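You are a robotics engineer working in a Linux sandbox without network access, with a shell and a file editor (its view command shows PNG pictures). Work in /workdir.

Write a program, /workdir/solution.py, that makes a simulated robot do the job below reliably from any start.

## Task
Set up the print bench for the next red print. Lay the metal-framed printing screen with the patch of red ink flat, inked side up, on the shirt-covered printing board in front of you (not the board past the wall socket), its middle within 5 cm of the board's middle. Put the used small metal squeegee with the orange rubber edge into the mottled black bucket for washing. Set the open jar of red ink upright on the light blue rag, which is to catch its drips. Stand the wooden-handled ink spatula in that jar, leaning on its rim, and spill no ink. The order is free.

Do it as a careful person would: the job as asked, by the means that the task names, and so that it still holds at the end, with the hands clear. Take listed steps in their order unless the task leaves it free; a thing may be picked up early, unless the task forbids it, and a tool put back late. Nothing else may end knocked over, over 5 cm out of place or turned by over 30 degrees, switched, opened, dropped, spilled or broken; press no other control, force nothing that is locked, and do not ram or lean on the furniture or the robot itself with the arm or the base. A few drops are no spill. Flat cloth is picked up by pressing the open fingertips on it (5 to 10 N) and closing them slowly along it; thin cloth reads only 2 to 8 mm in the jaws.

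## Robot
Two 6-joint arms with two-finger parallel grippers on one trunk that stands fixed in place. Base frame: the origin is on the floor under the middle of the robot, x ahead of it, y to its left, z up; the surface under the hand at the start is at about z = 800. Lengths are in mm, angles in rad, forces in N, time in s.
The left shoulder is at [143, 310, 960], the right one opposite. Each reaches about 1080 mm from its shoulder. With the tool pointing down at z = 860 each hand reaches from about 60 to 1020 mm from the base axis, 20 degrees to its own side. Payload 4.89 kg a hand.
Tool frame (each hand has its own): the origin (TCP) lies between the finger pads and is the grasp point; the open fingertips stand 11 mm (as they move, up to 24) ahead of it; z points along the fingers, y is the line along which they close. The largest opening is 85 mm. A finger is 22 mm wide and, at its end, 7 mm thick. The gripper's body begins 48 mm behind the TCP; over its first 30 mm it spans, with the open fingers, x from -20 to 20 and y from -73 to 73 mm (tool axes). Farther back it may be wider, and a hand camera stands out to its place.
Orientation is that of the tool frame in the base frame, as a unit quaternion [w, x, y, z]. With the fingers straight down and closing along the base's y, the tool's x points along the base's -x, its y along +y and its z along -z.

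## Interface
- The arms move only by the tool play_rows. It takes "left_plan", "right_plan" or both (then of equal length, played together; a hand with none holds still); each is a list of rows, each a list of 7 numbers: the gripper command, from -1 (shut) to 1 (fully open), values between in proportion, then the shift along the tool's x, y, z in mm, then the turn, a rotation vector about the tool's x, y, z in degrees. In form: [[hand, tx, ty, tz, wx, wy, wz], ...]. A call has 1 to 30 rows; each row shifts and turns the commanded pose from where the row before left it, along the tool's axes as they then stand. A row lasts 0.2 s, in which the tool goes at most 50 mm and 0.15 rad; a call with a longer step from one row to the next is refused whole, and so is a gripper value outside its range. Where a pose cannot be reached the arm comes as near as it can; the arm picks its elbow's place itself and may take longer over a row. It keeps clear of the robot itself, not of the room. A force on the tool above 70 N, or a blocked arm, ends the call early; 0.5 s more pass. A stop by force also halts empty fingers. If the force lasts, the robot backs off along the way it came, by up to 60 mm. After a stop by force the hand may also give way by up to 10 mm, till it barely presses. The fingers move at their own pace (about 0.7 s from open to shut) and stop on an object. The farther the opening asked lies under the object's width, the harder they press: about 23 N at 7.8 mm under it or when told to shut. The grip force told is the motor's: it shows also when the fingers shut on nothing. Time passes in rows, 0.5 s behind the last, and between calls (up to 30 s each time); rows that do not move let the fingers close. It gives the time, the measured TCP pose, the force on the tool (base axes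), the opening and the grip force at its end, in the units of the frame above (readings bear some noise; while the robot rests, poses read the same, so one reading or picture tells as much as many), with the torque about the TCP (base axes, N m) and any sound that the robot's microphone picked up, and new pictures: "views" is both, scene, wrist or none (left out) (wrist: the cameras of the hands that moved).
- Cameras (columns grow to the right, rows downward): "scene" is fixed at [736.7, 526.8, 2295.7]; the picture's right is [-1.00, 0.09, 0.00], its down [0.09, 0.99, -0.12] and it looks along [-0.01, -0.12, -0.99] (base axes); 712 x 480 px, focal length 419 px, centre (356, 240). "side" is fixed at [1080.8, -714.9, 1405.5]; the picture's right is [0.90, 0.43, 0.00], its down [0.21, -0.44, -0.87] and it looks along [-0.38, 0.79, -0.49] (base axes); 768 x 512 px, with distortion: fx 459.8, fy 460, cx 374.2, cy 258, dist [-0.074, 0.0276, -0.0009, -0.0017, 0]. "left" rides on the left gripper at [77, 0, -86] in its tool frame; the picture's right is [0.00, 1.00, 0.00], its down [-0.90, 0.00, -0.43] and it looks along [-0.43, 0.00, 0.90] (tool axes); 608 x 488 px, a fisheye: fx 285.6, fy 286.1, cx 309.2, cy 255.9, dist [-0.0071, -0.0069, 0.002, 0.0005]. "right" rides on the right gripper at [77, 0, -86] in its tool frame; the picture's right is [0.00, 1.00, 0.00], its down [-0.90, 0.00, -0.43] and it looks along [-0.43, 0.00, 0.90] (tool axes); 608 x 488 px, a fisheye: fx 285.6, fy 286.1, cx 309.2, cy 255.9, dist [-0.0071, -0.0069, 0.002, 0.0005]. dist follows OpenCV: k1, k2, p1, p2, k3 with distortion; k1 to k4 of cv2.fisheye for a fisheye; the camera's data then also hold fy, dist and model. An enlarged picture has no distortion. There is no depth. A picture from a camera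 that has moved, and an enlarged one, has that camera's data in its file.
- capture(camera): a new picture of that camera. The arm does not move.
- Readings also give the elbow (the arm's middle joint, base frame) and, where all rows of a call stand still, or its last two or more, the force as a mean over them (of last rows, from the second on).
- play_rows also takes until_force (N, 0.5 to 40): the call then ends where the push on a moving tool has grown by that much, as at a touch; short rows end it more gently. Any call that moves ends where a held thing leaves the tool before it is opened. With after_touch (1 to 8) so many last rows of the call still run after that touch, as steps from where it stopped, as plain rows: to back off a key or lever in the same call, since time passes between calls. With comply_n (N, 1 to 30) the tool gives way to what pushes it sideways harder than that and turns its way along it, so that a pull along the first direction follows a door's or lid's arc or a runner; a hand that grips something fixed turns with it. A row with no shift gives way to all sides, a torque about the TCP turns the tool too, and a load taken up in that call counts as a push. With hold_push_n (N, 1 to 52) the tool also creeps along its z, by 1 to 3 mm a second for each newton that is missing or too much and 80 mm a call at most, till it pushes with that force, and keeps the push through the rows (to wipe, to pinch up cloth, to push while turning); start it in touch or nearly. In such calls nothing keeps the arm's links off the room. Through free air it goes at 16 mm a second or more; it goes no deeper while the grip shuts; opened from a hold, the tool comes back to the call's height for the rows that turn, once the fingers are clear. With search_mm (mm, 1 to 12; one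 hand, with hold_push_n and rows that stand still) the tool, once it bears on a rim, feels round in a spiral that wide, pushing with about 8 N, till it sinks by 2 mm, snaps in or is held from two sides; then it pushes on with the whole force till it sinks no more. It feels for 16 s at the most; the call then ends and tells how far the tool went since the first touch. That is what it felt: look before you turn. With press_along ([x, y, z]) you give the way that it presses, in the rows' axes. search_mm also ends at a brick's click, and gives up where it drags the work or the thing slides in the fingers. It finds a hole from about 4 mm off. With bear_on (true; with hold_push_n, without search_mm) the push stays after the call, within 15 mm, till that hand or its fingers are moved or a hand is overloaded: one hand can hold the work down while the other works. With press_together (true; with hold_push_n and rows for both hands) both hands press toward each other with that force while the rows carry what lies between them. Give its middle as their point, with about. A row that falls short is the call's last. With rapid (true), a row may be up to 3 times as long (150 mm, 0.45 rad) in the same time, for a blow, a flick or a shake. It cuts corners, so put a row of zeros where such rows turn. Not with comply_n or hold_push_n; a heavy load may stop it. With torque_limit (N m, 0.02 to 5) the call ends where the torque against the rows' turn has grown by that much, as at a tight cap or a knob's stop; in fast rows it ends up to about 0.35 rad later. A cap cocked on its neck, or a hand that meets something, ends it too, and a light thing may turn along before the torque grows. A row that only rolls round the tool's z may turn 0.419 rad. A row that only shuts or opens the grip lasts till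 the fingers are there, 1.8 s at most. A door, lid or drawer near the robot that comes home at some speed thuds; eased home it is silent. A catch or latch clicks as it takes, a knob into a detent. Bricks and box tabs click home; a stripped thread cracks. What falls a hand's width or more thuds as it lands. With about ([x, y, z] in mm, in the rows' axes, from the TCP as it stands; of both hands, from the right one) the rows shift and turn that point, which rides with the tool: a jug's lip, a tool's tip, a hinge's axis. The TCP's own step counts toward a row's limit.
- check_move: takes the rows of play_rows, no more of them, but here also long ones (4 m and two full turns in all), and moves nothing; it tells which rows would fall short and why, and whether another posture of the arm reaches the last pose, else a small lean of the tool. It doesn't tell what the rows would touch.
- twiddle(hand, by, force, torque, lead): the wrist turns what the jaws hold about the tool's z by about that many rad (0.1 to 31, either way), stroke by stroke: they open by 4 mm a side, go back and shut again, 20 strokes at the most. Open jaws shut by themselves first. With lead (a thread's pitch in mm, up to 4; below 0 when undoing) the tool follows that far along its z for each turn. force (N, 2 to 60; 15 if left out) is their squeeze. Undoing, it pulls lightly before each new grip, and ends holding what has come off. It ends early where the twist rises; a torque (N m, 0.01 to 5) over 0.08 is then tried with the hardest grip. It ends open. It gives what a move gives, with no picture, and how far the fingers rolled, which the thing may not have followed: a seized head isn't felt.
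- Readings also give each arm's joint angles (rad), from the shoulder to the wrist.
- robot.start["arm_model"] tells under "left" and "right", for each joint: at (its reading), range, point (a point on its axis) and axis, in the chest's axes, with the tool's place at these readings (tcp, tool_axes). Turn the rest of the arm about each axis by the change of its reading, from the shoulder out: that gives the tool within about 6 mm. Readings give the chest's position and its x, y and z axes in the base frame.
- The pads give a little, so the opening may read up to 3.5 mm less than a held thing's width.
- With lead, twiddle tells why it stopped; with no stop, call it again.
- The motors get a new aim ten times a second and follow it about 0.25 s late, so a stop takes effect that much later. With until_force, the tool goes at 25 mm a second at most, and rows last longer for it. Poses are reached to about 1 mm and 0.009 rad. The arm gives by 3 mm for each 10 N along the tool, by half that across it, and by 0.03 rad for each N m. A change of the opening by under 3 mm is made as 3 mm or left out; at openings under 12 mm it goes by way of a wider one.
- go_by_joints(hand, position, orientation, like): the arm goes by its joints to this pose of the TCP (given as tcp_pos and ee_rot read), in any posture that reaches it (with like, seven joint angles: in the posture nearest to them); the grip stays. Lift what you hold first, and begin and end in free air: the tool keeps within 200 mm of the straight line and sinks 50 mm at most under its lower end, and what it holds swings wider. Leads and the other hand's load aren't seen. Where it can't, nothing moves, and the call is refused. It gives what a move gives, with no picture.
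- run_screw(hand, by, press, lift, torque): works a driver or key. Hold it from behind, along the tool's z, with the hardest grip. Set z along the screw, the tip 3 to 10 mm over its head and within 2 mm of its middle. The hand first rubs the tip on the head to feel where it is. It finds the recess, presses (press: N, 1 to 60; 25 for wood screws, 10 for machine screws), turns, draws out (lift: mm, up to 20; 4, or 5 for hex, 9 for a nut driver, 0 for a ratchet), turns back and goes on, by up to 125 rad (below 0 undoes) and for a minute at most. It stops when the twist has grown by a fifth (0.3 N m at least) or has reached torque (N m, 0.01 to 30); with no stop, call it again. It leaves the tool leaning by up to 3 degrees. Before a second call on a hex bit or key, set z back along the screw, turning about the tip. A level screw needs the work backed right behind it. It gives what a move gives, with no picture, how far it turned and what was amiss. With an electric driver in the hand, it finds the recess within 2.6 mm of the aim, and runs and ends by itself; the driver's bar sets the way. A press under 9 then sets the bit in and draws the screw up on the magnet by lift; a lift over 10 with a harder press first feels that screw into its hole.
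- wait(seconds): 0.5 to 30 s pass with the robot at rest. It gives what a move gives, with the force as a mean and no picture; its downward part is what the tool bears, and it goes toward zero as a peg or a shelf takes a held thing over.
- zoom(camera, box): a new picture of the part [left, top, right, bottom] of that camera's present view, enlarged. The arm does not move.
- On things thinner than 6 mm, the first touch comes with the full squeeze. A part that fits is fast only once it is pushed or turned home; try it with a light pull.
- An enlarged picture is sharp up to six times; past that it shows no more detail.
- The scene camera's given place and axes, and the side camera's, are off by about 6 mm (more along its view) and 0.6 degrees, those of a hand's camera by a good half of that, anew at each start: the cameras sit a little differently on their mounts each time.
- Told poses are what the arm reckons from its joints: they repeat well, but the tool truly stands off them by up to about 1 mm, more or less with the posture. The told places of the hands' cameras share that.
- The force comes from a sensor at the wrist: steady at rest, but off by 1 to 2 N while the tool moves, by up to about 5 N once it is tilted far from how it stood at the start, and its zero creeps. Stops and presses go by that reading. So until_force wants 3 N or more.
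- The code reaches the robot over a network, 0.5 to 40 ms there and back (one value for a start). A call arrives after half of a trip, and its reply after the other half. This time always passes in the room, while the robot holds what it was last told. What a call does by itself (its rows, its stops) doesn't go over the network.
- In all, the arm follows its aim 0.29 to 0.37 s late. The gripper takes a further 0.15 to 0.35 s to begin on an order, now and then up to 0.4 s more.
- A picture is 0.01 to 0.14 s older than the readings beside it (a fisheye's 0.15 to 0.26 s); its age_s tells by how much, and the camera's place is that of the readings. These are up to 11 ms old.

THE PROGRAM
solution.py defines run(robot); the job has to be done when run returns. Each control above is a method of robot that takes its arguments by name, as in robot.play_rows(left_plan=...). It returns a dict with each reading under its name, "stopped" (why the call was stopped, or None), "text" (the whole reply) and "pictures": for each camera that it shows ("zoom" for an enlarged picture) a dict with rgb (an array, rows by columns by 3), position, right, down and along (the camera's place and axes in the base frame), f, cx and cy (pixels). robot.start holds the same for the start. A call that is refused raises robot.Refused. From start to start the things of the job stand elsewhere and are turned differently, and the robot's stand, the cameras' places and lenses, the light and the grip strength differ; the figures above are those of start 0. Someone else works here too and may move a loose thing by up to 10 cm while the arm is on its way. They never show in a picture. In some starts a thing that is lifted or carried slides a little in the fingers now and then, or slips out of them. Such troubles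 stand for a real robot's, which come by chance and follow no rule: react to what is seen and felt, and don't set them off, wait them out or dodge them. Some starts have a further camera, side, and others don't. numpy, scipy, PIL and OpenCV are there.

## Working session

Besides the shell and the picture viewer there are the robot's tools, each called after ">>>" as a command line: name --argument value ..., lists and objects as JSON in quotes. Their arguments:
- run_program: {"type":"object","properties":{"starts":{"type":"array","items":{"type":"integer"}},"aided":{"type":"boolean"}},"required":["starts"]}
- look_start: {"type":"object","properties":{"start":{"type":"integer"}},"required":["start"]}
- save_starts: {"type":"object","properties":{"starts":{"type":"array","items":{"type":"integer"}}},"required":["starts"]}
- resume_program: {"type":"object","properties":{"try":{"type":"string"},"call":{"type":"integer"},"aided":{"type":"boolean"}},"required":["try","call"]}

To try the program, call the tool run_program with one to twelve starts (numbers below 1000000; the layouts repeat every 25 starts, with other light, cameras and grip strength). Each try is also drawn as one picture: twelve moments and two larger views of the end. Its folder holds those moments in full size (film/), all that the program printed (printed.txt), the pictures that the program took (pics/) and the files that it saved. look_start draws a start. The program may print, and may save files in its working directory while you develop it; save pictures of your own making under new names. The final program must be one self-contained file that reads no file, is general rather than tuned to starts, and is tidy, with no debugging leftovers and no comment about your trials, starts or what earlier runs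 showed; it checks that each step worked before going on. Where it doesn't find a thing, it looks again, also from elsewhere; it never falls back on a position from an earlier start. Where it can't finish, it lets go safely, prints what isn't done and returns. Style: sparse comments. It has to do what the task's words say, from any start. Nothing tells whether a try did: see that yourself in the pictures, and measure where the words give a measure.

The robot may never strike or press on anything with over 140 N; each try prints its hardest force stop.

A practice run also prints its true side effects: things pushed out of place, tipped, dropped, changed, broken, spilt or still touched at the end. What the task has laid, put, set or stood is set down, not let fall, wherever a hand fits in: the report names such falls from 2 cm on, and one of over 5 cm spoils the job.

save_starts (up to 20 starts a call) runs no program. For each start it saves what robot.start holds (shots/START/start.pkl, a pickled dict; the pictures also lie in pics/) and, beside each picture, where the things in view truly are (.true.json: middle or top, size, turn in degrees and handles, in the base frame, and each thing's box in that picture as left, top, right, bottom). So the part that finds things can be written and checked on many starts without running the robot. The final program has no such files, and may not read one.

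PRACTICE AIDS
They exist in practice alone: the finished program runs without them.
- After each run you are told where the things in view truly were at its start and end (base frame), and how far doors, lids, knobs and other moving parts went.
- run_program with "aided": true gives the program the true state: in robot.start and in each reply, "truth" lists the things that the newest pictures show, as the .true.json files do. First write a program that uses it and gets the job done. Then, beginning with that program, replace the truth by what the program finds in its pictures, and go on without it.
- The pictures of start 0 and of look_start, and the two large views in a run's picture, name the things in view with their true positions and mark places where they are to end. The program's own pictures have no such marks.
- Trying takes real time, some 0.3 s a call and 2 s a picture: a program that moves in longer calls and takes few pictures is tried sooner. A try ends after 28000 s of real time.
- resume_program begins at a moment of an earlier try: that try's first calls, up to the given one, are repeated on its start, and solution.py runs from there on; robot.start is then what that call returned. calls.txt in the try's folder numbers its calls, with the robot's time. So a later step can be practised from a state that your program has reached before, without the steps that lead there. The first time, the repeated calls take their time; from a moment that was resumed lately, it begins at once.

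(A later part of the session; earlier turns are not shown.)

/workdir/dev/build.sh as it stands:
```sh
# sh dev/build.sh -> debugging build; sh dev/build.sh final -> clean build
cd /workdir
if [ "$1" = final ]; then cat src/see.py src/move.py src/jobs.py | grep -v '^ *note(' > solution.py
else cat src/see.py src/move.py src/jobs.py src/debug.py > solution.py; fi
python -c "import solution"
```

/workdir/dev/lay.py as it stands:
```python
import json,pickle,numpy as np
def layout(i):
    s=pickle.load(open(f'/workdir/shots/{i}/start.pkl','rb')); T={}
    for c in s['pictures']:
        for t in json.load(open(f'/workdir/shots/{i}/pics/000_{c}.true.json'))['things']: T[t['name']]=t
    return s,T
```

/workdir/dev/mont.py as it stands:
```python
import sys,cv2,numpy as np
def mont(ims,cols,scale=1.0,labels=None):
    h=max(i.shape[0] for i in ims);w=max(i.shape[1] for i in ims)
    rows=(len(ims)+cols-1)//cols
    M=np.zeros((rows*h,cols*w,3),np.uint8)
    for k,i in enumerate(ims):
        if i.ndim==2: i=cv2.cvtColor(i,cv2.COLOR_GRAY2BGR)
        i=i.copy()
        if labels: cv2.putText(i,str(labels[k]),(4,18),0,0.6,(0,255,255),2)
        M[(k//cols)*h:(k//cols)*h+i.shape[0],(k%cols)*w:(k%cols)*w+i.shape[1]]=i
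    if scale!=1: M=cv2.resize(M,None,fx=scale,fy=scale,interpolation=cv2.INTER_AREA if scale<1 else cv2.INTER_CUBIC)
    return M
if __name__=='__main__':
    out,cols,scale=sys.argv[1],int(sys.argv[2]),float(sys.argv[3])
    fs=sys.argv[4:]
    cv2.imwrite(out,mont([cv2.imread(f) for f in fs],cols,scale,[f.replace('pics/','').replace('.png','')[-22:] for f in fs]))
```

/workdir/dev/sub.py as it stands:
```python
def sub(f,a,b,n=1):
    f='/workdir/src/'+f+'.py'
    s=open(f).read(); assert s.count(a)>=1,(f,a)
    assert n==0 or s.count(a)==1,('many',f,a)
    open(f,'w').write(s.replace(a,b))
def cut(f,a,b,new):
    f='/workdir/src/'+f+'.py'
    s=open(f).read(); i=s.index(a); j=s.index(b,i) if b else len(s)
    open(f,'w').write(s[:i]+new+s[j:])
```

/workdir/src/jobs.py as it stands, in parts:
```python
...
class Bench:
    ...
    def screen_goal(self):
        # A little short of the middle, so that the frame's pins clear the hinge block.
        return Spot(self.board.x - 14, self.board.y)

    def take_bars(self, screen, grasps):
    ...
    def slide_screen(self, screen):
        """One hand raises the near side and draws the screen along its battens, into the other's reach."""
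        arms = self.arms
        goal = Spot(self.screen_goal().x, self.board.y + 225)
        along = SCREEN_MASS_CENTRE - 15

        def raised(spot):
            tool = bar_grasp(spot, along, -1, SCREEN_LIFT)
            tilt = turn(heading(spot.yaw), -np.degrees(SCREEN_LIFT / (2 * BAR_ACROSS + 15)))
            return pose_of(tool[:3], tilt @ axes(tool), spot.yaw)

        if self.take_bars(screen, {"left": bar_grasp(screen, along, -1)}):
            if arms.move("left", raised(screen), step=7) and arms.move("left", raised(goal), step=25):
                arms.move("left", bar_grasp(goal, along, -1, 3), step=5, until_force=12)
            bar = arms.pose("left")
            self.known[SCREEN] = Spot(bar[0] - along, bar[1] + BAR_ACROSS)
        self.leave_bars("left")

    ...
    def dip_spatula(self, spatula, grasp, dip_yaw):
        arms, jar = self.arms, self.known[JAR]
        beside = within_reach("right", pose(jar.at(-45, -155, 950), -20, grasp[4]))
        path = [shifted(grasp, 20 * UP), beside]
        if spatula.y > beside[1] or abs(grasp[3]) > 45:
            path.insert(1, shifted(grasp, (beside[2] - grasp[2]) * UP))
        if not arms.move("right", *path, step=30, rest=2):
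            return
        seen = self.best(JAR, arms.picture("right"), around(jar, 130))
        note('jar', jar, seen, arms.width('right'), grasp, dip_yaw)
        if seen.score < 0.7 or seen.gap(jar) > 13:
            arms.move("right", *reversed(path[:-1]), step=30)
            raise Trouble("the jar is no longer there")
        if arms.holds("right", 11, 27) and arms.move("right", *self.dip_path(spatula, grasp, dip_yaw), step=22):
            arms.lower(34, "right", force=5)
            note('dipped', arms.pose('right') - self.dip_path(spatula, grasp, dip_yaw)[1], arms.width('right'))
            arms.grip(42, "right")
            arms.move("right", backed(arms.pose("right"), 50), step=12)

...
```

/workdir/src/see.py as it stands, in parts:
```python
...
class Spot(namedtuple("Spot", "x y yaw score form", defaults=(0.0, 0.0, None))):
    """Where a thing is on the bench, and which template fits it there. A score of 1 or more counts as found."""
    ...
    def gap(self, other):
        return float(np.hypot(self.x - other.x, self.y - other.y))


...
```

>>> run_program --starts '[124,125,126,127,128,129,130,131,132,133,139,140]'

```text
start 124: the program ran to its end; ended at 234 s after 119 calls; force stops 0; side effects: none; picture: runs/050_start124/film.png
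truly, at the start (base frame, mm): inking screen middle [931.0, 680.0, 827.0], turned -90.0 degrees; left platen top [928.0, 40.0, 812.0], turned -90.0 degrees; small squeegee middle [520.0, 758.0, 810.0], turned 93.0 degrees; small bucket middle [480.0, 339.0, 880.0], turned 180.0 degrees; red ink jar middle [517.0, -61.0, 843.0], turned -86.0 degrees; wiping rag middle [450.0, 111.0, 802.0], its own corners [[345.0, 198.0, 800.0], [360.0, 7.0, 800.0], [551.0, 26.0, 800.0], [535.0, 215.0, 800.0]], 96% lying open; ink spatula middle [363.0, -200.0, 808.0], turned 0.0 degrees; red jar top [517.0, -61.0, 804.0], turned -86.0 degrees
truly, at the end (base frame, mm): inking screen middle [918.0, 38.0, 829.0], turned -90.0 degrees; left platen top [928.0, 40.0, 812.0], turned -90.0 degrees; small squeegee middle [472.0, 346.0, 859.0], turned -17.0 degrees; small bucket middle [480.0, 339.0, 880.0], turned 180.0 degrees; red ink jar middle [454.0, 103.0, 843.0], turned -85.0 degrees; wiping rag middle [450.0, 111.0, 801.0], its own corners [[344.0, 200.0, 800.0], [359.0, 6.0, 800.0], [552.0, 26.0, 800.0], [537.0, 218.0, 800.0]], 99% lying open; ink spatula middle [455.0, 72.0, 879.0], turned 92.0 degrees; red jar top [454.0, 103.0, 805.0], turned -85.0 degrees
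The bench is set up.

start 125: the program ran to its end; ended at 232 s after 120 calls; force stops 0; side effects: none; picture: runs/050_start125/film.png
truly, at the start (base frame, mm): inking screen middle [931.0, 780.0, 827.0], turned -90.0 degrees; left platen top [928.0, 140.0, 812.0], turned -90.0 degrees; small squeegee middle [373.0, 896.0, 810.0], turned 149.0 degrees; small bucket middle [388.0, 639.0, 880.0], turned 86.0 degrees; red ink jar middle [366.0, 10.0, 843.0], turned 26.0 degrees; wiping rag middle [450.0, 211.0, 802.0], its own corners [[345.0, 298.0, 800.0], [360.0, 107.0, 800.0], [551.0, 126.0, 800.0], [535.0, 315.0, 800.0]], 96% lying open; ink spatula middle [363.0, -100.0, 808.0], turned 0.0 degrees; red jar top [366.0, 10.0, 804.0], turned 26.0 degrees
truly, at the end (base frame, mm): inking screen middle [918.0, 139.0, 829.0], turned -90.0 degrees; left platen top [928.0, 140.0, 812.0], turned -90.0 degrees; small squeegee middle [392.0, 646.0, 859.0], turned -14.0 degrees; small bucket middle [388.0, 639.0, 880.0], turned 86.0 degrees; red ink jar middle [444.0, 205.0, 843.0], turned 30.0 degrees; wiping rag middle [450.0, 211.0, 801.0], its own corners [[344.0, 300.0, 800.0], [359.0, 106.0, 800.0], [552.0, 125.0, 800.0], [537.0, 318.0, 800.0]], 99% lying open; ink spatula middle [442.0, 173.0, 879.0], turned 84.0 degrees; red jar top [444.0, 205.0, 805.0], turned 30.0 degrees
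The bench is set up.

start 126: the program ran to its end; ended at 305 s after 154 calls; force stops 0; side effects: none; picture: runs/050_start126/film.png
truly, at the start (base frame, mm): inking screen middle [981.0, 730.0, 827.0], turned -90.0 degrees; left platen top [978.0, 90.0, 812.0], turned -90.0 degrees; small squeegee middle [488.0, 897.0, 810.0], turned 1.0 degrees; small bucket middle [488.0, 487.0, 880.0], turned 67.0 degrees; red ink jar middle [531.0, -256.0, 843.0], turned -164.0 degrees; wiping rag middle [500.0, 161.0, 802.0], its own corners [[395.0, 248.0, 800.0], [410.0, 57.0, 800.0], [601.0, 76.0, 800.0], [585.0, 265.0, 800.0]], 96% lying open; ink spatula middle [413.0, -150.0, 808.0], turned 0.0 degrees; red jar top [531.0, -256.0, 804.0], turned -164.0 degrees
truly, at the end (base frame, mm): inking screen middle [963.0, 88.0, 829.0], turned -90.0 degrees; left platen top [978.0, 90.0, 812.0], turned -90.0 degrees; small squeegee middle [500.0, 470.0, 859.0], turned -71.0 degrees; small bucket middle [488.0, 487.0, 880.0], turned 67.0 degrees; red ink jar middle [502.0, 161.0, 843.0], turned -169.0 degrees; wiping rag middle [500.0, 161.0, 801.0], its own corners [[394.0, 250.0, 800.0], [409.0, 56.0, 800.0], [602.0, 75.0, 800.0], [587.0, 268.0, 800.0]], 99% lying open; ink spatula middle [502.0, 130.0, 878.0], turned 88.0 degrees; red jar top [502.0, 161.0, 805.0], turned -169.0 degrees
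Trouble: the jar is no longer there
Trouble: the jar is no longer there
Trouble: the jar is no longer there
The bench is set up.

start 127: the program ran to its end; ended at 255 s after 128 calls; force stops 1, the hardest at 85 N; side effects: none; picture: runs/050_start127/film.png
truly, at the start (base frame, mm): inking screen middle [931.0, 730.0, 827.0], turned -90.0 degrees; left platen top [928.0, 90.0, 812.0], turned -90.0 degrees; small squeegee middle [533.0, 733.0, 810.0], turned 171.0 degrees; small bucket middle [444.0, 443.0, 880.0], turned -67.0 degrees; red ink jar middle [506.0, -24.0, 843.0], turned -26.0 degrees; wiping rag middle [450.0, 161.0, 802.0], its own corners [[345.0, 248.0, 800.0], [360.0, 57.0, 800.0], [551.0, 76.0, 800.0], [535.0, 265.0, 800.0]], 96% lying open; ink spatula middle [363.0, -150.0, 808.0], turned 0.0 degrees; red jar top [506.0, -24.0, 804.0], turned -26.0 degrees
truly, at the end (base frame, mm): inking screen middle [920.0, 93.0, 829.0], turned -90.0 degrees; left platen top [928.0, 90.0, 812.0], turned -90.0 degrees; small squeegee middle [441.0, 450.0, 859.0], turned -15.0 degrees; small bucket middle [444.0, 443.0, 880.0], turned -67.0 degrees; red ink jar middle [451.0, 160.0, 843.0], turned -29.0 degrees; wiping rag middle [450.0, 161.0, 801.0], its own corners [[344.0, 250.0, 800.0], [359.0, 56.0, 800.0], [552.0, 75.0, 800.0], [537.0, 268.0, 800.0]], 99% lying open; ink spatula middle [451.0, 129.0, 879.0], turned 90.0 degrees; red jar top [451.0, 160.0, 805.0], turned -29.0 degrees
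The bench is set up.

start 128: the program ran to its end; ended at 251 s after 127 calls; force stops 0; side effects: none; picture: runs/050_start128/film.png
truly, at the start (base frame, mm): inking screen middle [931.0, 730.0, 827.0], turned -90.0 degrees; left platen top [928.0, 90.0, 812.0], turned -90.0 degrees; small squeegee middle [411.0, 920.0, 810.0], turned 119.0 degrees; small bucket middle [450.0, 453.0, 880.0], turned -1.0 degrees; red ink jar middle [359.0, -23.0, 843.0], turned -55.0 degrees; wiping rag middle [450.0, 161.0, 802.0], its own corners [[345.0, 248.0, 800.0], [360.0, 57.0, 800.0], [551.0, 76.0, 800.0], [535.0, 265.0, 800.0]], 96% lying open; ink spatula middle [363.0, -150.0, 808.0], turned 0.0 degrees; red jar top [359.0, -23.0, 804.0], turned -55.0 degrees
truly, at the end (base frame, mm): inking screen middle [913.0, 87.0, 829.0], turned -90.0 degrees; left platen top [928.0, 90.0, 812.0], turned -90.0 degrees; small squeegee middle [451.0, 454.0, 859.0], turned 1.0 degrees; small bucket middle [450.0, 453.0, 880.0], turned -1.0 degrees; red ink jar middle [440.0, 165.0, 843.0], turned -46.0 degrees; wiping rag middle [450.0, 161.0, 801.0], its own corners [[344.0, 250.0, 800.0], [359.0, 56.0, 800.0], [552.0, 75.0, 800.0], [537.0, 268.0, 800.0]], 98% lying open; ink spatula middle [439.0, 134.0, 878.0], turned 89.0 degrees; red jar top [440.0, 165.0, 805.0], turned -46.0 degrees
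The bench is set up.

start 129: the program ran to its end; ended at 250 s after 128 calls; force stops 0; side effects: none; picture: runs/050_start129/film.png
truly, at the start (base frame, mm): inking screen middle [981.0, 730.0, 827.0], turned -90.0 degrees; left platen top [978.0, 90.0, 812.0], turned -90.0 degrees; small squeegee middle [479.0, 756.0, 810.0], turned -72.0 degrees; small bucket middle [449.0, 444.0, 880.0], turned 170.0 degrees; red ink jar middle [463.0, -31.0, 843.0], turned -153.0 degrees; wiping rag middle [500.0, 161.0, 802.0], its own corners [[395.0, 248.0, 800.0], [410.0, 57.0, 800.0], [601.0, 76.0, 800.0], [585.0, 265.0, 800.0]], 96% lying open; ink spatula middle [413.0, -150.0, 808.0], turned 0.0 degrees; red jar top [463.0, -31.0, 804.0], turned -153.0 degrees
truly, at the end (base frame, mm): inking screen middle [964.0, 89.0, 829.0], turned -90.0 degrees; left platen top [978.0, 90.0, 812.0], turned -90.0 degrees; small squeegee middle [448.0, 434.0, 859.0], turned -52.0 degrees; small bucket middle [449.0, 444.0, 880.0], turned 170.0 degrees; red ink jar middle [492.0, 164.0, 843.0], turned -146.0 degrees; wiping rag middle [500.0, 161.0, 801.0], its own corners [[394.0, 251.0, 800.0], [409.0, 56.0, 800.0], [602.0, 75.0, 800.0], [587.0, 268.0, 800.0]], 99% lying open; ink spatula middle [492.0, 133.0, 879.0], turned 90.0 degrees; red jar top [492.0, 164.0, 805.0], turned -146.0 degrees
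The bench is set up.

start 130: the program ran to its end; ended at 236 s after 120 calls; force stops 0; side effects: none; picture: runs/050_start130/film.png
truly, at the start (base frame, mm): inking screen middle [981.0, 680.0, 827.0], turned -90.0 degrees; left platen top [978.0, 40.0, 812.0], turned -90.0 degrees; small squeegee middle [529.0, 837.0, 810.0], turned 142.0 degrees; small bucket middle [487.0, 451.0, 880.0], turned 67.0 degrees; red ink jar middle [434.0, -78.0, 843.0], turned -178.0 degrees; wiping rag middle [500.0, 111.0, 802.0], its own corners [[395.0, 198.0, 800.0], [410.0, 7.0, 800.0], [601.0, 26.0, 800.0], [585.0, 215.0, 800.0]], 96% lying open; ink spatula middle [413.0, -200.0, 808.0], turned 0.0 degrees; red jar top [434.0, -78.0, 804.0], turned -178.0 degrees
truly, at the end (base frame, mm): inking screen middle [962.0, 39.0, 829.0], turned -91.0 degrees; left platen top [978.0, 40.0, 812.0], turned -90.0 degrees; small squeegee middle [493.0, 450.0, 859.0], turned 10.0 degrees; small bucket middle [487.0, 451.0, 880.0], turned 67.0 degrees; red ink jar middle [492.0, 113.0, 843.0], turned -169.0 degrees; wiping rag middle [500.0, 112.0, 801.0], its own corners [[394.0, 201.0, 800.0], [409.0, 6.0, 800.0], [602.0, 25.0, 800.0], [587.0, 218.0, 800.0]], 98% lying open; ink spatula middle [492.0, 82.0, 878.0], turned 89.0 degrees; red jar top [492.0, 112.0, 805.0], turned -169.0 degrees
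The bench is set up.

start 131: the program ran to its end; ended at 233 s after 119 calls; force stops 0; side effects: none; picture: runs/050_start131/film.png
truly, at the start (base frame, mm): inking screen middle [931.0, 730.0, 827.0], turned -90.0 degrees; left platen top [928.0, 90.0, 812.0], turned -90.0 degrees; small squeegee middle [375.0, 779.0, 810.0], turned 24.0 degrees; small bucket middle [435.0, 456.0, 880.0], turned -90.0 degrees; red ink jar middle [436.0, -13.0, 843.0], turned -98.0 degrees; wiping rag middle [450.0, 161.0, 802.0], its own corners [[345.0, 248.0, 800.0], [360.0, 57.0, 800.0], [551.0, 76.0, 800.0], [535.0, 265.0, 800.0]], 96% lying open; ink spatula middle [363.0, -150.0, 808.0], turned 0.0 degrees; red jar top [436.0, -13.0, 804.0], turned -98.0 degrees
truly, at the end (base frame, mm): inking screen middle [919.0, 86.0, 829.0], turned -89.0 degrees; left platen top [928.0, 90.0, 812.0], turned -90.0 degrees; small squeegee middle [436.0, 454.0, 859.0], turned 0.0 degrees; small bucket middle [435.0, 456.0, 880.0], turned -90.0 degrees; red ink jar middle [450.0, 162.0, 843.0], turned -102.0 degrees; wiping rag middle [450.0, 161.0, 801.0], its own corners [[344.0, 250.0, 800.0], [359.0, 56.0, 800.0], [552.0, 75.0, 800.0], [537.0, 268.0, 800.0]], 99% lying open; ink spatula middle [450.0, 131.0, 878.0], turned 91.0 degrees; red jar top [450.0, 162.0, 805.0], turned -102.0 degrees
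The bench is set up.

start 132: the program ran to its end; ended at 235 s after 117 calls; force stops 0; side effects: none; picture: runs/050_start132/film.png
truly, at the start (base frame, mm): inking screen middle [981.0, 780.0, 827.0], turned -90.0 degrees; left platen top [978.0, 140.0, 812.0], turned -90.0 degrees; small squeegee middle [427.0, 815.0, 810.0], turned 12.0 degrees; small bucket middle [500.0, 470.0, 880.0], turned -90.0 degrees; red ink jar middle [500.0, 10.0, 843.0], turned -90.0 degrees; wiping rag middle [500.0, 211.0, 802.0], its own corners [[395.0, 298.0, 800.0], [410.0, 107.0, 800.0], [601.0, 126.0, 800.0], [585.0, 315.0, 800.0]], 96% lying open; ink spatula middle [413.0, -100.0, 808.0], turned 0.0 degrees; red jar top [500.0, 10.0, 804.0], turned -90.0 degrees
truly, at the end (base frame, mm): inking screen middle [973.0, 136.0, 829.0], turned -90.0 degrees; left platen top [978.0, 140.0, 812.0], turned -90.0 degrees; small squeegee middle [500.0, 461.0, 859.0], turned 105.0 degrees; small bucket middle [500.0, 470.0, 880.0], turned -90.0 degrees; red ink jar middle [504.0, 211.0, 843.0], turned -97.0 degrees; wiping rag middle [500.0, 211.0, 801.0], its own corners [[394.0, 300.0, 800.0], [409.0, 106.0, 800.0], [602.0, 125.0, 800.0], [587.0, 318.0, 800.0]], 98% lying open; ink spatula middle [505.0, 180.0, 878.0], turned 92.0 degrees; red jar top [504.0, 211.0, 805.0], turned -97.0 degrees
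The bench is set up.

start 133: the program ran to its end; ended at 245 s after 120 calls; force stops 0; side effects: none; picture: runs/050_start133/film.png
truly, at the start (base frame, mm): inking screen middle [981.0, 780.0, 827.0], turned -90.0 degrees; left platen top [978.0, 140.0, 812.0], turned -90.0 degrees; small squeegee middle [481.0, 806.0, 810.0], turned -180.0 degrees; small bucket middle [482.0, 493.0, 880.0], turned 145.0 degrees; red ink jar middle [552.0, 25.0, 843.0], turned -158.0 degrees; wiping rag middle [500.0, 211.0, 802.0], its own corners [[395.0, 298.0, 800.0], [410.0, 107.0, 800.0], [601.0, 126.0, 800.0], [585.0, 315.0, 800.0]], 96% lying open; ink spatula middle [413.0, -100.0, 808.0], turned 0.0 degrees; red jar top [552.0, 25.0, 804.0], turned -158.0 degrees
truly, at the end (base frame, mm): inking screen middle [965.0, 133.0, 829.0], turned -89.0 degrees; left platen top [978.0, 140.0, 812.0], turned -90.0 degrees; small squeegee middle [489.0, 499.0, 859.0], turned 1.0 degrees; small bucket middle [482.0, 493.0, 880.0], turned 145.0 degrees; red ink jar middle [503.0, 214.0, 843.0], turned -165.0 degrees; wiping rag middle [500.0, 211.0, 801.0], its own corners [[394.0, 300.0, 800.0], [410.0, 106.0, 800.0], [602.0, 125.0, 800.0], [587.0, 318.0, 800.0]], 98% lying open; ink spatula middle [504.0, 183.0, 878.0], turned 90.0 degrees; red jar top [503.0, 214.0, 805.0], turned -165.0 degrees
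The bench is set up.

start 139: the program ran to its end; ended at 288 s after 145 calls; force stops 0; side effects: none; picture: runs/050_start139/film.png
truly, at the start (base frame, mm): inking screen middle [881.0, 530.0, 827.0], turned -90.0 degrees; left platen top [878.0, -110.0, 812.0], turned -90.0 degrees; small squeegee middle [439.0, 718.0, 810.0], turned 175.0 degrees; small bucket middle [367.0, 287.0, 880.0], turned -176.0 degrees; red ink jar middle [388.0, -223.0, 843.0], turned 83.0 degrees; wiping rag middle [400.0, -39.0, 802.0], its own corners [[295.0, 48.0, 800.0], [310.0, -143.0, 800.0], [501.0, -124.0, 800.0], [485.0, 65.0, 800.0]], 96% lying open; ink spatula middle [313.0, -350.0, 808.0], turned 0.0 degrees; red jar top [388.0, -223.0, 804.0], turned 83.0 degrees
truly, at the end (base frame, mm): inking screen middle [873.0, -108.0, 829.0], turned -90.0 degrees; left platen top [878.0, -110.0, 812.0], turned -90.0 degrees; small squeegee middle [384.0, 285.0, 859.0], turned -14.0 degrees; small bucket middle [383.0, 280.0, 880.0], turned -176.0 degrees; red ink jar middle [400.0, -48.0, 843.0], turned 80.0 degrees; wiping rag middle [400.0, -39.0, 801.0], its own corners [[294.0, 50.0, 800.0], [309.0, -144.0, 800.0], [503.0, -125.0, 800.0], [487.0, 68.0, 800.0]], 99% lying open; ink spatula middle [400.0, -79.0, 878.0], turned 91.0 degrees; red jar top [400.0, -48.0, 805.0], turned 80.0 degrees
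The bench is set up.

start 140: the program ran to its end; ended at 259 s after 131 calls; force stops 0; side effects: none; picture: runs/050_start140/film.png
truly, at the start (base frame, mm): inking screen middle [881.0, 630.0, 827.0], turned -90.0 degrees; left platen top [878.0, -10.0, 812.0], turned -90.0 degrees; small squeegee middle [434.0, 704.0, 810.0], turned -150.0 degrees; small bucket middle [347.0, 310.0, 880.0], turned -177.0 degrees; red ink jar middle [446.0, -130.0, 843.0], turned 57.0 degrees; wiping rag middle [400.0, 61.0, 802.0], its own corners [[295.0, 148.0, 800.0], [310.0, -43.0, 800.0], [501.0, -24.0, 800.0], [485.0, 165.0, 800.0]], 96% lying open; ink spatula middle [313.0, -250.0, 808.0], turned 0.0 degrees; red jar top [446.0, -130.0, 804.0], turned 57.0 degrees
truly, at the end (base frame, mm): inking screen middle [869.0, -9.0, 829.0], turned -90.0 degrees; left platen top [878.0, -10.0, 812.0], turned -90.0 degrees; small squeegee middle [384.0, 306.0, 859.0], turned -10.0 degrees; small bucket middle [381.0, 298.0, 880.0], turned -176.0 degrees; red ink jar middle [404.0, 62.0, 843.0], turned 52.0 degrees; wiping rag middle [400.0, 62.0, 801.0], its own corners [[294.0, 151.0, 800.0], [310.0, -44.0, 800.0], [502.0, -25.0, 800.0], [487.0, 168.0, 800.0]], 98% lying open; ink spatula middle [405.0, 31.0, 878.0], turned 91.0 degrees; red jar top [404.0, 62.0, 805.0], turned 52.0 degrees
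The bench is set up.
```

```bash
cd /workdir; r=$(ls runs | tail -1 | cut -c1-3); for d in runs/${r}_*; do echo == $d; grep -E 'close|loads|^bars|held thing|TROUBLE|MISS|limit|LET GO|draw|short' $d/notes.txt | cut -c1-80 | tr '\n' ';'; echo; done
```

```text
== runs/050_start124
loads 1.0 12.2;bars [890,54,855,1,-30,1] 29.9;bars [904,248,845,0,-30,0] 29.9 [904,-172,844,0,-30,-0] 29.9;
== runs/050_start125
loads -1.4 7.1;bars [892,154,849,0,-30,0] 30.0;bars [966,350,845,0,-30,0] 30.0 [845,-70,844,0,-30,0] 30.0;
== runs/050_start126
loads -3.8 7.9;bars [940,101,850,0,-31,1] 30.0;bars [1018,297,845,0,-30,0] 30.0 [887,-124,845,0,-30,0] 30.0;TROUBLE the jar is no longer there;LET GO right [364,-147,847,0,0,0] 22.0;TROUBLE the jar is no longer there;LET GO right [364,-143,846,-0,-0,-0] 22.0;TROUBLE the jar is no longer there;LET GO right [363,-139,846,0,-0,-0] 22.0;
== runs/050_start127
loads -2.3 6.8;bars [899,109,849,0,-31,0] 30.0;STOP left [948,467,876,4,-28,-1] 31.6 right [876,31,878,3,-30,-1] 32.0 left hand;bars [948,467,847,4,-28,-1] 31.6 [876,31,846,4,-31,-1] 31.6;bars [913,304,845,0,-30,-0] 30.0 [912,-116,844,-0,-30,-0] 30.0;
== runs/050_start128
loads -2.7 7.6;bars [894,102,850,0,-30,1] 29.9;bars [929,297,845,0,-30,-0] 29.9 [890,-122,844,0,-30,0] 29.9;
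== runs/050_start129
loads -4.4 7.4;bars [946,102,850,0,-31,1] 30.0;short right [886,105,884,-0,-30,-1] [889,102,880,0,-30,0] None;bars [1035,298,846,0,-30,-0] 30.0 [886,-122,843,0,-30,-0] 30.0;MISS spatula (409,-149,-0|1.27) (470,-206,-0|1.50);
== runs/050_start130
loads -3.0 9.0;bars [935,55,852,0,-30,1] 30.0;short right [919,57,884,1,-30,-0] [921,54,880,1,-30,0] None;bars [986,250,845,-0,-30,-0] 30.0 [915,-170,845,-0,-30,0] 30.0;
== runs/050_start131
loads 0.3 15.6;bars [894,100,858,1,-30,2] 30.0;bars [933,296,845,0,-30,0] 30.0 [883,-125,844,0,-30,-0] 30.0;
== runs/050_start132
loads -3.1 7.7;bars [944,150,850,0,-30,1] 30.1;bars [1058,345,846,-0,-30,-0] 30.1 [857,-74,845,-0,-30,-0] 30.1;MISS spatula (414,-98,-0|1.55) (462,-124,1|1.43);
== runs/050_start133
loads -4.2 8.0;bars [942,147,850,0,-30,0] 30.0;bars [1049,343,845,0,-30,0] 30.0 [861,-78,845,0,-30,0] 30.0;
== runs/050_start139
close (372,289,0|1.37) [18,-8,0];loads -3.7 7.0;bars [847,-93,850,0,-30,0] 29.9;STOP left [863,215,881,-0,-30,-1] 0.0 right [863,-206,878,-0,-30,-1] 0.0 right h;bars [863,215,881,-0,-30,-1] 0.0 [863,-206,878,-0,-30,-1] 0.0;loads 6.1 4.5 4.5 9.9;loads 4.0 3.4 2.6 10.2;loads 3.0 3.1 2.3 10.5;loads 2.4 1.2 2.6 10.6;bars [862,102,845,0,-30,-0] 29.9 [862,-317,853,0,-30,-0] 29.9;
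== runs/050_start140
close (349,312,0|1.12) [35,-13,0];loads -2.5 8.0;bars [844,5,850,0,-31,1] 29.9;bars [858,202,845,0,-30,0] 29.9 [858,-219,844,-0,-30,0] 29.9;
```

```bash
cd /workdir; grep -A12 'SEE screen' runs/050_start127/notes.txt | head -14 | cut -c1-200; echo; grep -E '^jar|SEE jar' runs/050_start126/notes.txt | cut -c1-140; cat runs/050_start127/calls.txt | sed -n '68,100p' | tr '\n' ';'; ls runs/050_start127/pics | grep png | tr '\n' ' '
```

```text
SEE screen (928,743,-0|1.87)
screen? (928,743,-0|1.87) (932,720,0|1.84) (930,721,0|1.75)
loads -2.3 6.8
bars [899,109,849,0,-31,0] 30.0
SEE screen (922,331,-0|1.86)
skew 45 778.7
screen? (922,331,-0|1.86) (928,307,0|1.53) (927,305,1|1.74)
STOP left [948,467,876,4,-28,-1] 31.6 right [876,31,878,3,-30,-1] 32.0 left hand): the force on the tool passed its limit at 85 N (the readin
bars [948,467,847,4,-28,-1] 31.6 [876,31,846,4,-31,-1] 31.6
SEE screen (908,257,8|1.80)
skew 0 779.5
screen? (908,257,8|1.80) (913,238,8|1.70) (913,237,8|1.64)
bars [913,304,845,0,-30,-0] 30.0 [912,-116,844,-0,-30,-0] 30.0
SEE screen (917,103,0|1.85)

jar on rag (464,124,0|-0.00)
SEE jar (538,-253,0|1.75)
jar on rag (505,169,0|1.81)
SEE jar (507,164,0|1.81)
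jar on rag (505,168,0|1.79)
jar (505,168,0|1.79) (519,173,0|1.35) 22.0 [363,-147,826,0,0,0] 90
SEE jar (506,168,0|1.80)
jar on rag (505,169,0|1.79)
jar (505,169,0|1.79) (519,174,0|1.33) 22.0 [365,-143,826,0,0,0] 90
SEE jar (505,169,0|1.79)
jar on rag (506,169,0|1.80)
jar (506,169,0|1.80) (519,174,0|1.34) 22.0 [364,-139,826,0,0,0] 90
SEE jar (506,169,0|1.79)
jar on rag (507,165,0|1.81)
jar (507,165,0|1.81) (507,170,0|1.29) 22.0 [364,-135,826,1,0,0] 90
SEE jar (505,166,0|1.68)
68 130.9 s wait;69 133.7 s play_rows;70 134.9 s play_rows;71 136.1 s play_rows;72 138.9 s play_rows;73 138.9 s capture;74 139.0 s capture;75 143.0 s play_rows;76 148.2 s play_rows;77 148.2 s capture;78 149.3 s wait;79 151.5 s play_rows;80 153.5 s play_rows;81 155.1 s play_rows;82 156.9 s play_rows;83 159.3 s play_rows;84 161.5 s play_rows;85 162.7 s play_rows;86 163.7 s play_rows;87 164.6 s play_rows;88 169.0 s play_rows;89 172.4 s play_rows;90 172.4 s capture;91 172.6 s capture;92 176.0 s play_rows;93 181.4 s play_rows;94 181.4 s capture;95 182.5 s wait;96 184.7 s play_rows;97 186.7 s play_rows;98 188.2 s play_rows;99 190.7 s play_rows;100 193.2 s play_rows;000_left.png 000_right.png 000_scene.png 000_side.png 003_scene.png 005_left.png 008_left.png 011_left.png 021_left.png 031_left.png 041_left.png 049_left.png 053_right.png 055_right.png 058_right.png 070_right.png 074_left.png 075_scene.png 077_scene.png 092_left.png 093_scene.png 097_scene.png 112_left.png 113_scene.png 116_scene.png 131_left.png 134_right.png 136_right.png 139_right.png 141_right.png 147_right.png 154_right.png 
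```

```bash
cd /workdir/runs/050_start127; head -1 notes.txt; cat > /tmp/crop.py <<'E'
import sys,cv2
sys.path.insert(0,'/workdir/dev')
from mont import mont
a=cv2.imread('pics/092_left.png'); b=cv2.imread('pics/112_left.png'); c=cv2.imread('pics/097_scene.png'); d=cv2.imread('pics/113_scene.png')
cv2.imwrite('/tmp/m.png',mont([a,b,c,d],2,1.0))
E
python /tmp/crop.py
```

```text
SEE printing board (934,94,1|1.28)
```

View /tmp/m.png

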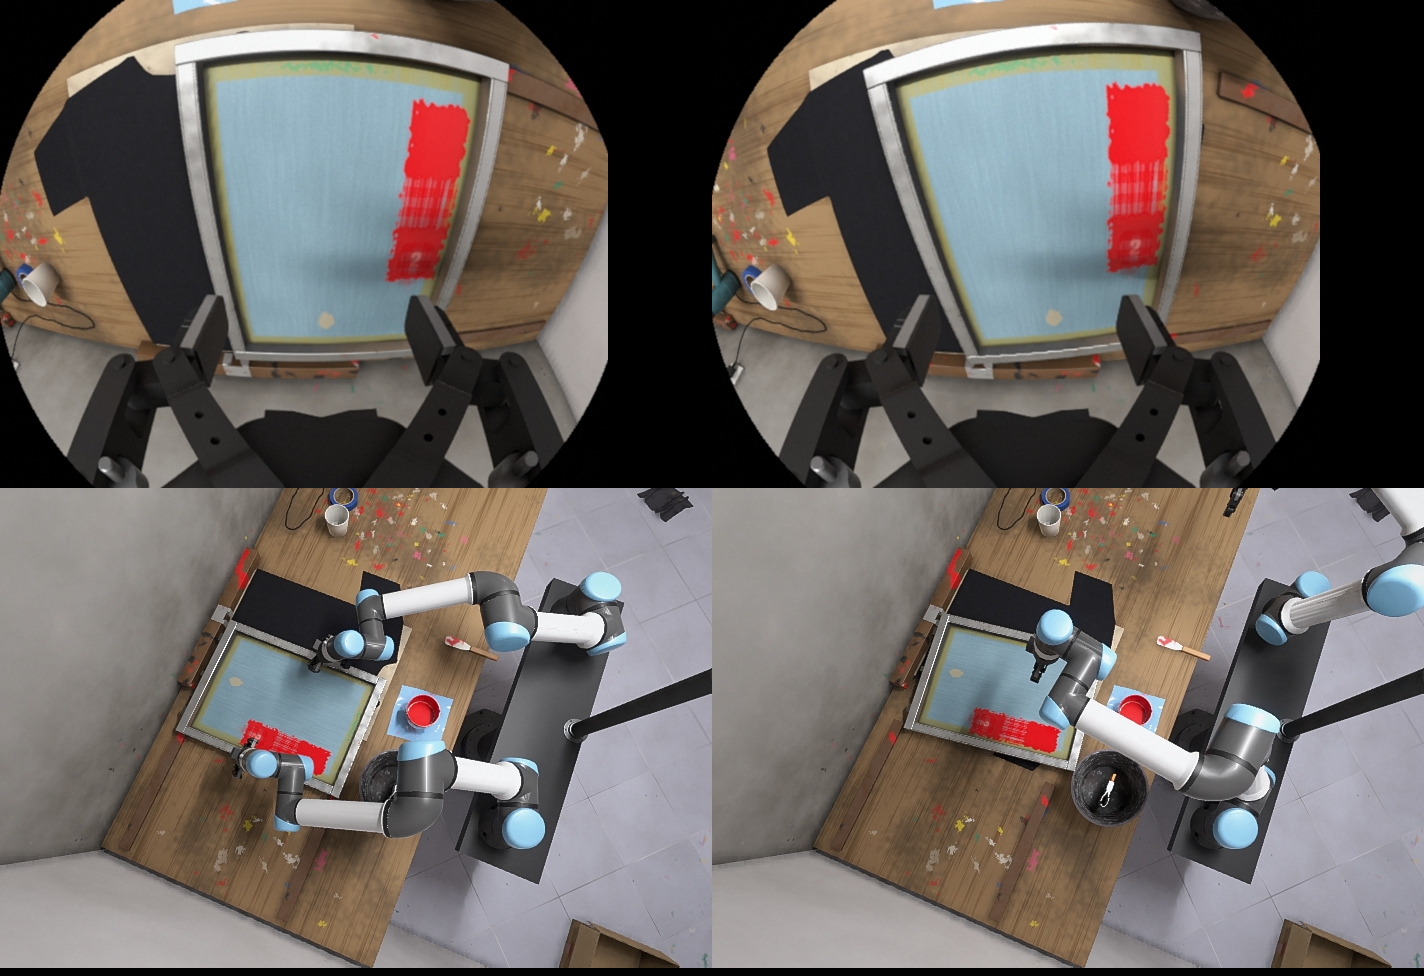

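```bash
cd /workdir/dev; python - <<'E'
from sub import *
sub('jobs','''        # A little short of the middle, so that the frame's pins clear the hinge block.
        return Spot(self.board.x - 14, self.board.y)
''','''        return Spot(self.board.x - 14, self.board.y)
''')
sub('jobs','''        goal = Spot(self.screen_goal().x, self.board.y + 225)
''','''        # Drawn toward the robot too, so that the frame's pins pass the board's hinge block.
        goal = Spot(self.board.x - 27, self.board.y + 225)
''')
sub('jobs','''        if seen.score < 0.7 or seen.gap(jar) > 13:
''','''        if seen.score < 0.7 or seen.gap(jar) > 25:
''')
E
cd ..; sh dev/build.sh; python - <<'E'
import sys; sys.path.insert(0,'/workdir/dev')
from lay import layout
out=[]
for i in range(25):
    T=layout(i)[1]; b=T['small bucket']['centre']; p=T['left platen top'] if 'left platen top' in T else None
    p=p.get('centre') or p.get('top')
    out.append((i,round(p[0]-b[0]-316-101),round(b[1]-p[1])))
print(out)
E
```

```text
Traceback (most recent call last):
  File "<stdin>", line 6, in <module>
AttributeError: 'NoneType' object has no attribute 'get'
```

```bash
cd /workdir; cat dev/lay.py; python - <<'E'
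import sys; sys.path.insert(0,'/workdir/dev')
from lay import layout
out=[]
for i in range(25):
    T=layout(i)[1]; b=T['small bucket']['centre']; s=T['inking screen']['centre']
    out.append((i,round(s[0]-3-b[0]-316-101),round(b[1]-(s[1]-640))))
print(out)
E
```

```text
import json,pickle,numpy as np
def layout(i):
    s=pickle.load(open(f'/workdir/shots/{i}/start.pkl','rb')); T={}
    for c in s['pictures']:
        for t in json.load(open(f'/workdir/shots/{i}/pics/000_{c}.true.json'))['things']: T[t['name']]=t
    return s,T
[(0, 123, 499), (1, 73, 397), (2, 67, 353), (3, 61, 363), (4, 112, 354), (5, 74, 411), (6, 76, 366), (7, 61, 330), (8, 79, 353), (9, 77, 375), (10, 78, 365), (11, 66, 387), (12, 84, 346), (13, 36, 338), (14, 94, 397), (15, 114, 320), (16, 89, 395), (17, 45, 423), (18, 47, 343), (19, 36, 402), (20, 46, 342), (21, 53, 294), (22, 49, 316), (23, 43, 333), (24, 31, 299)]
```

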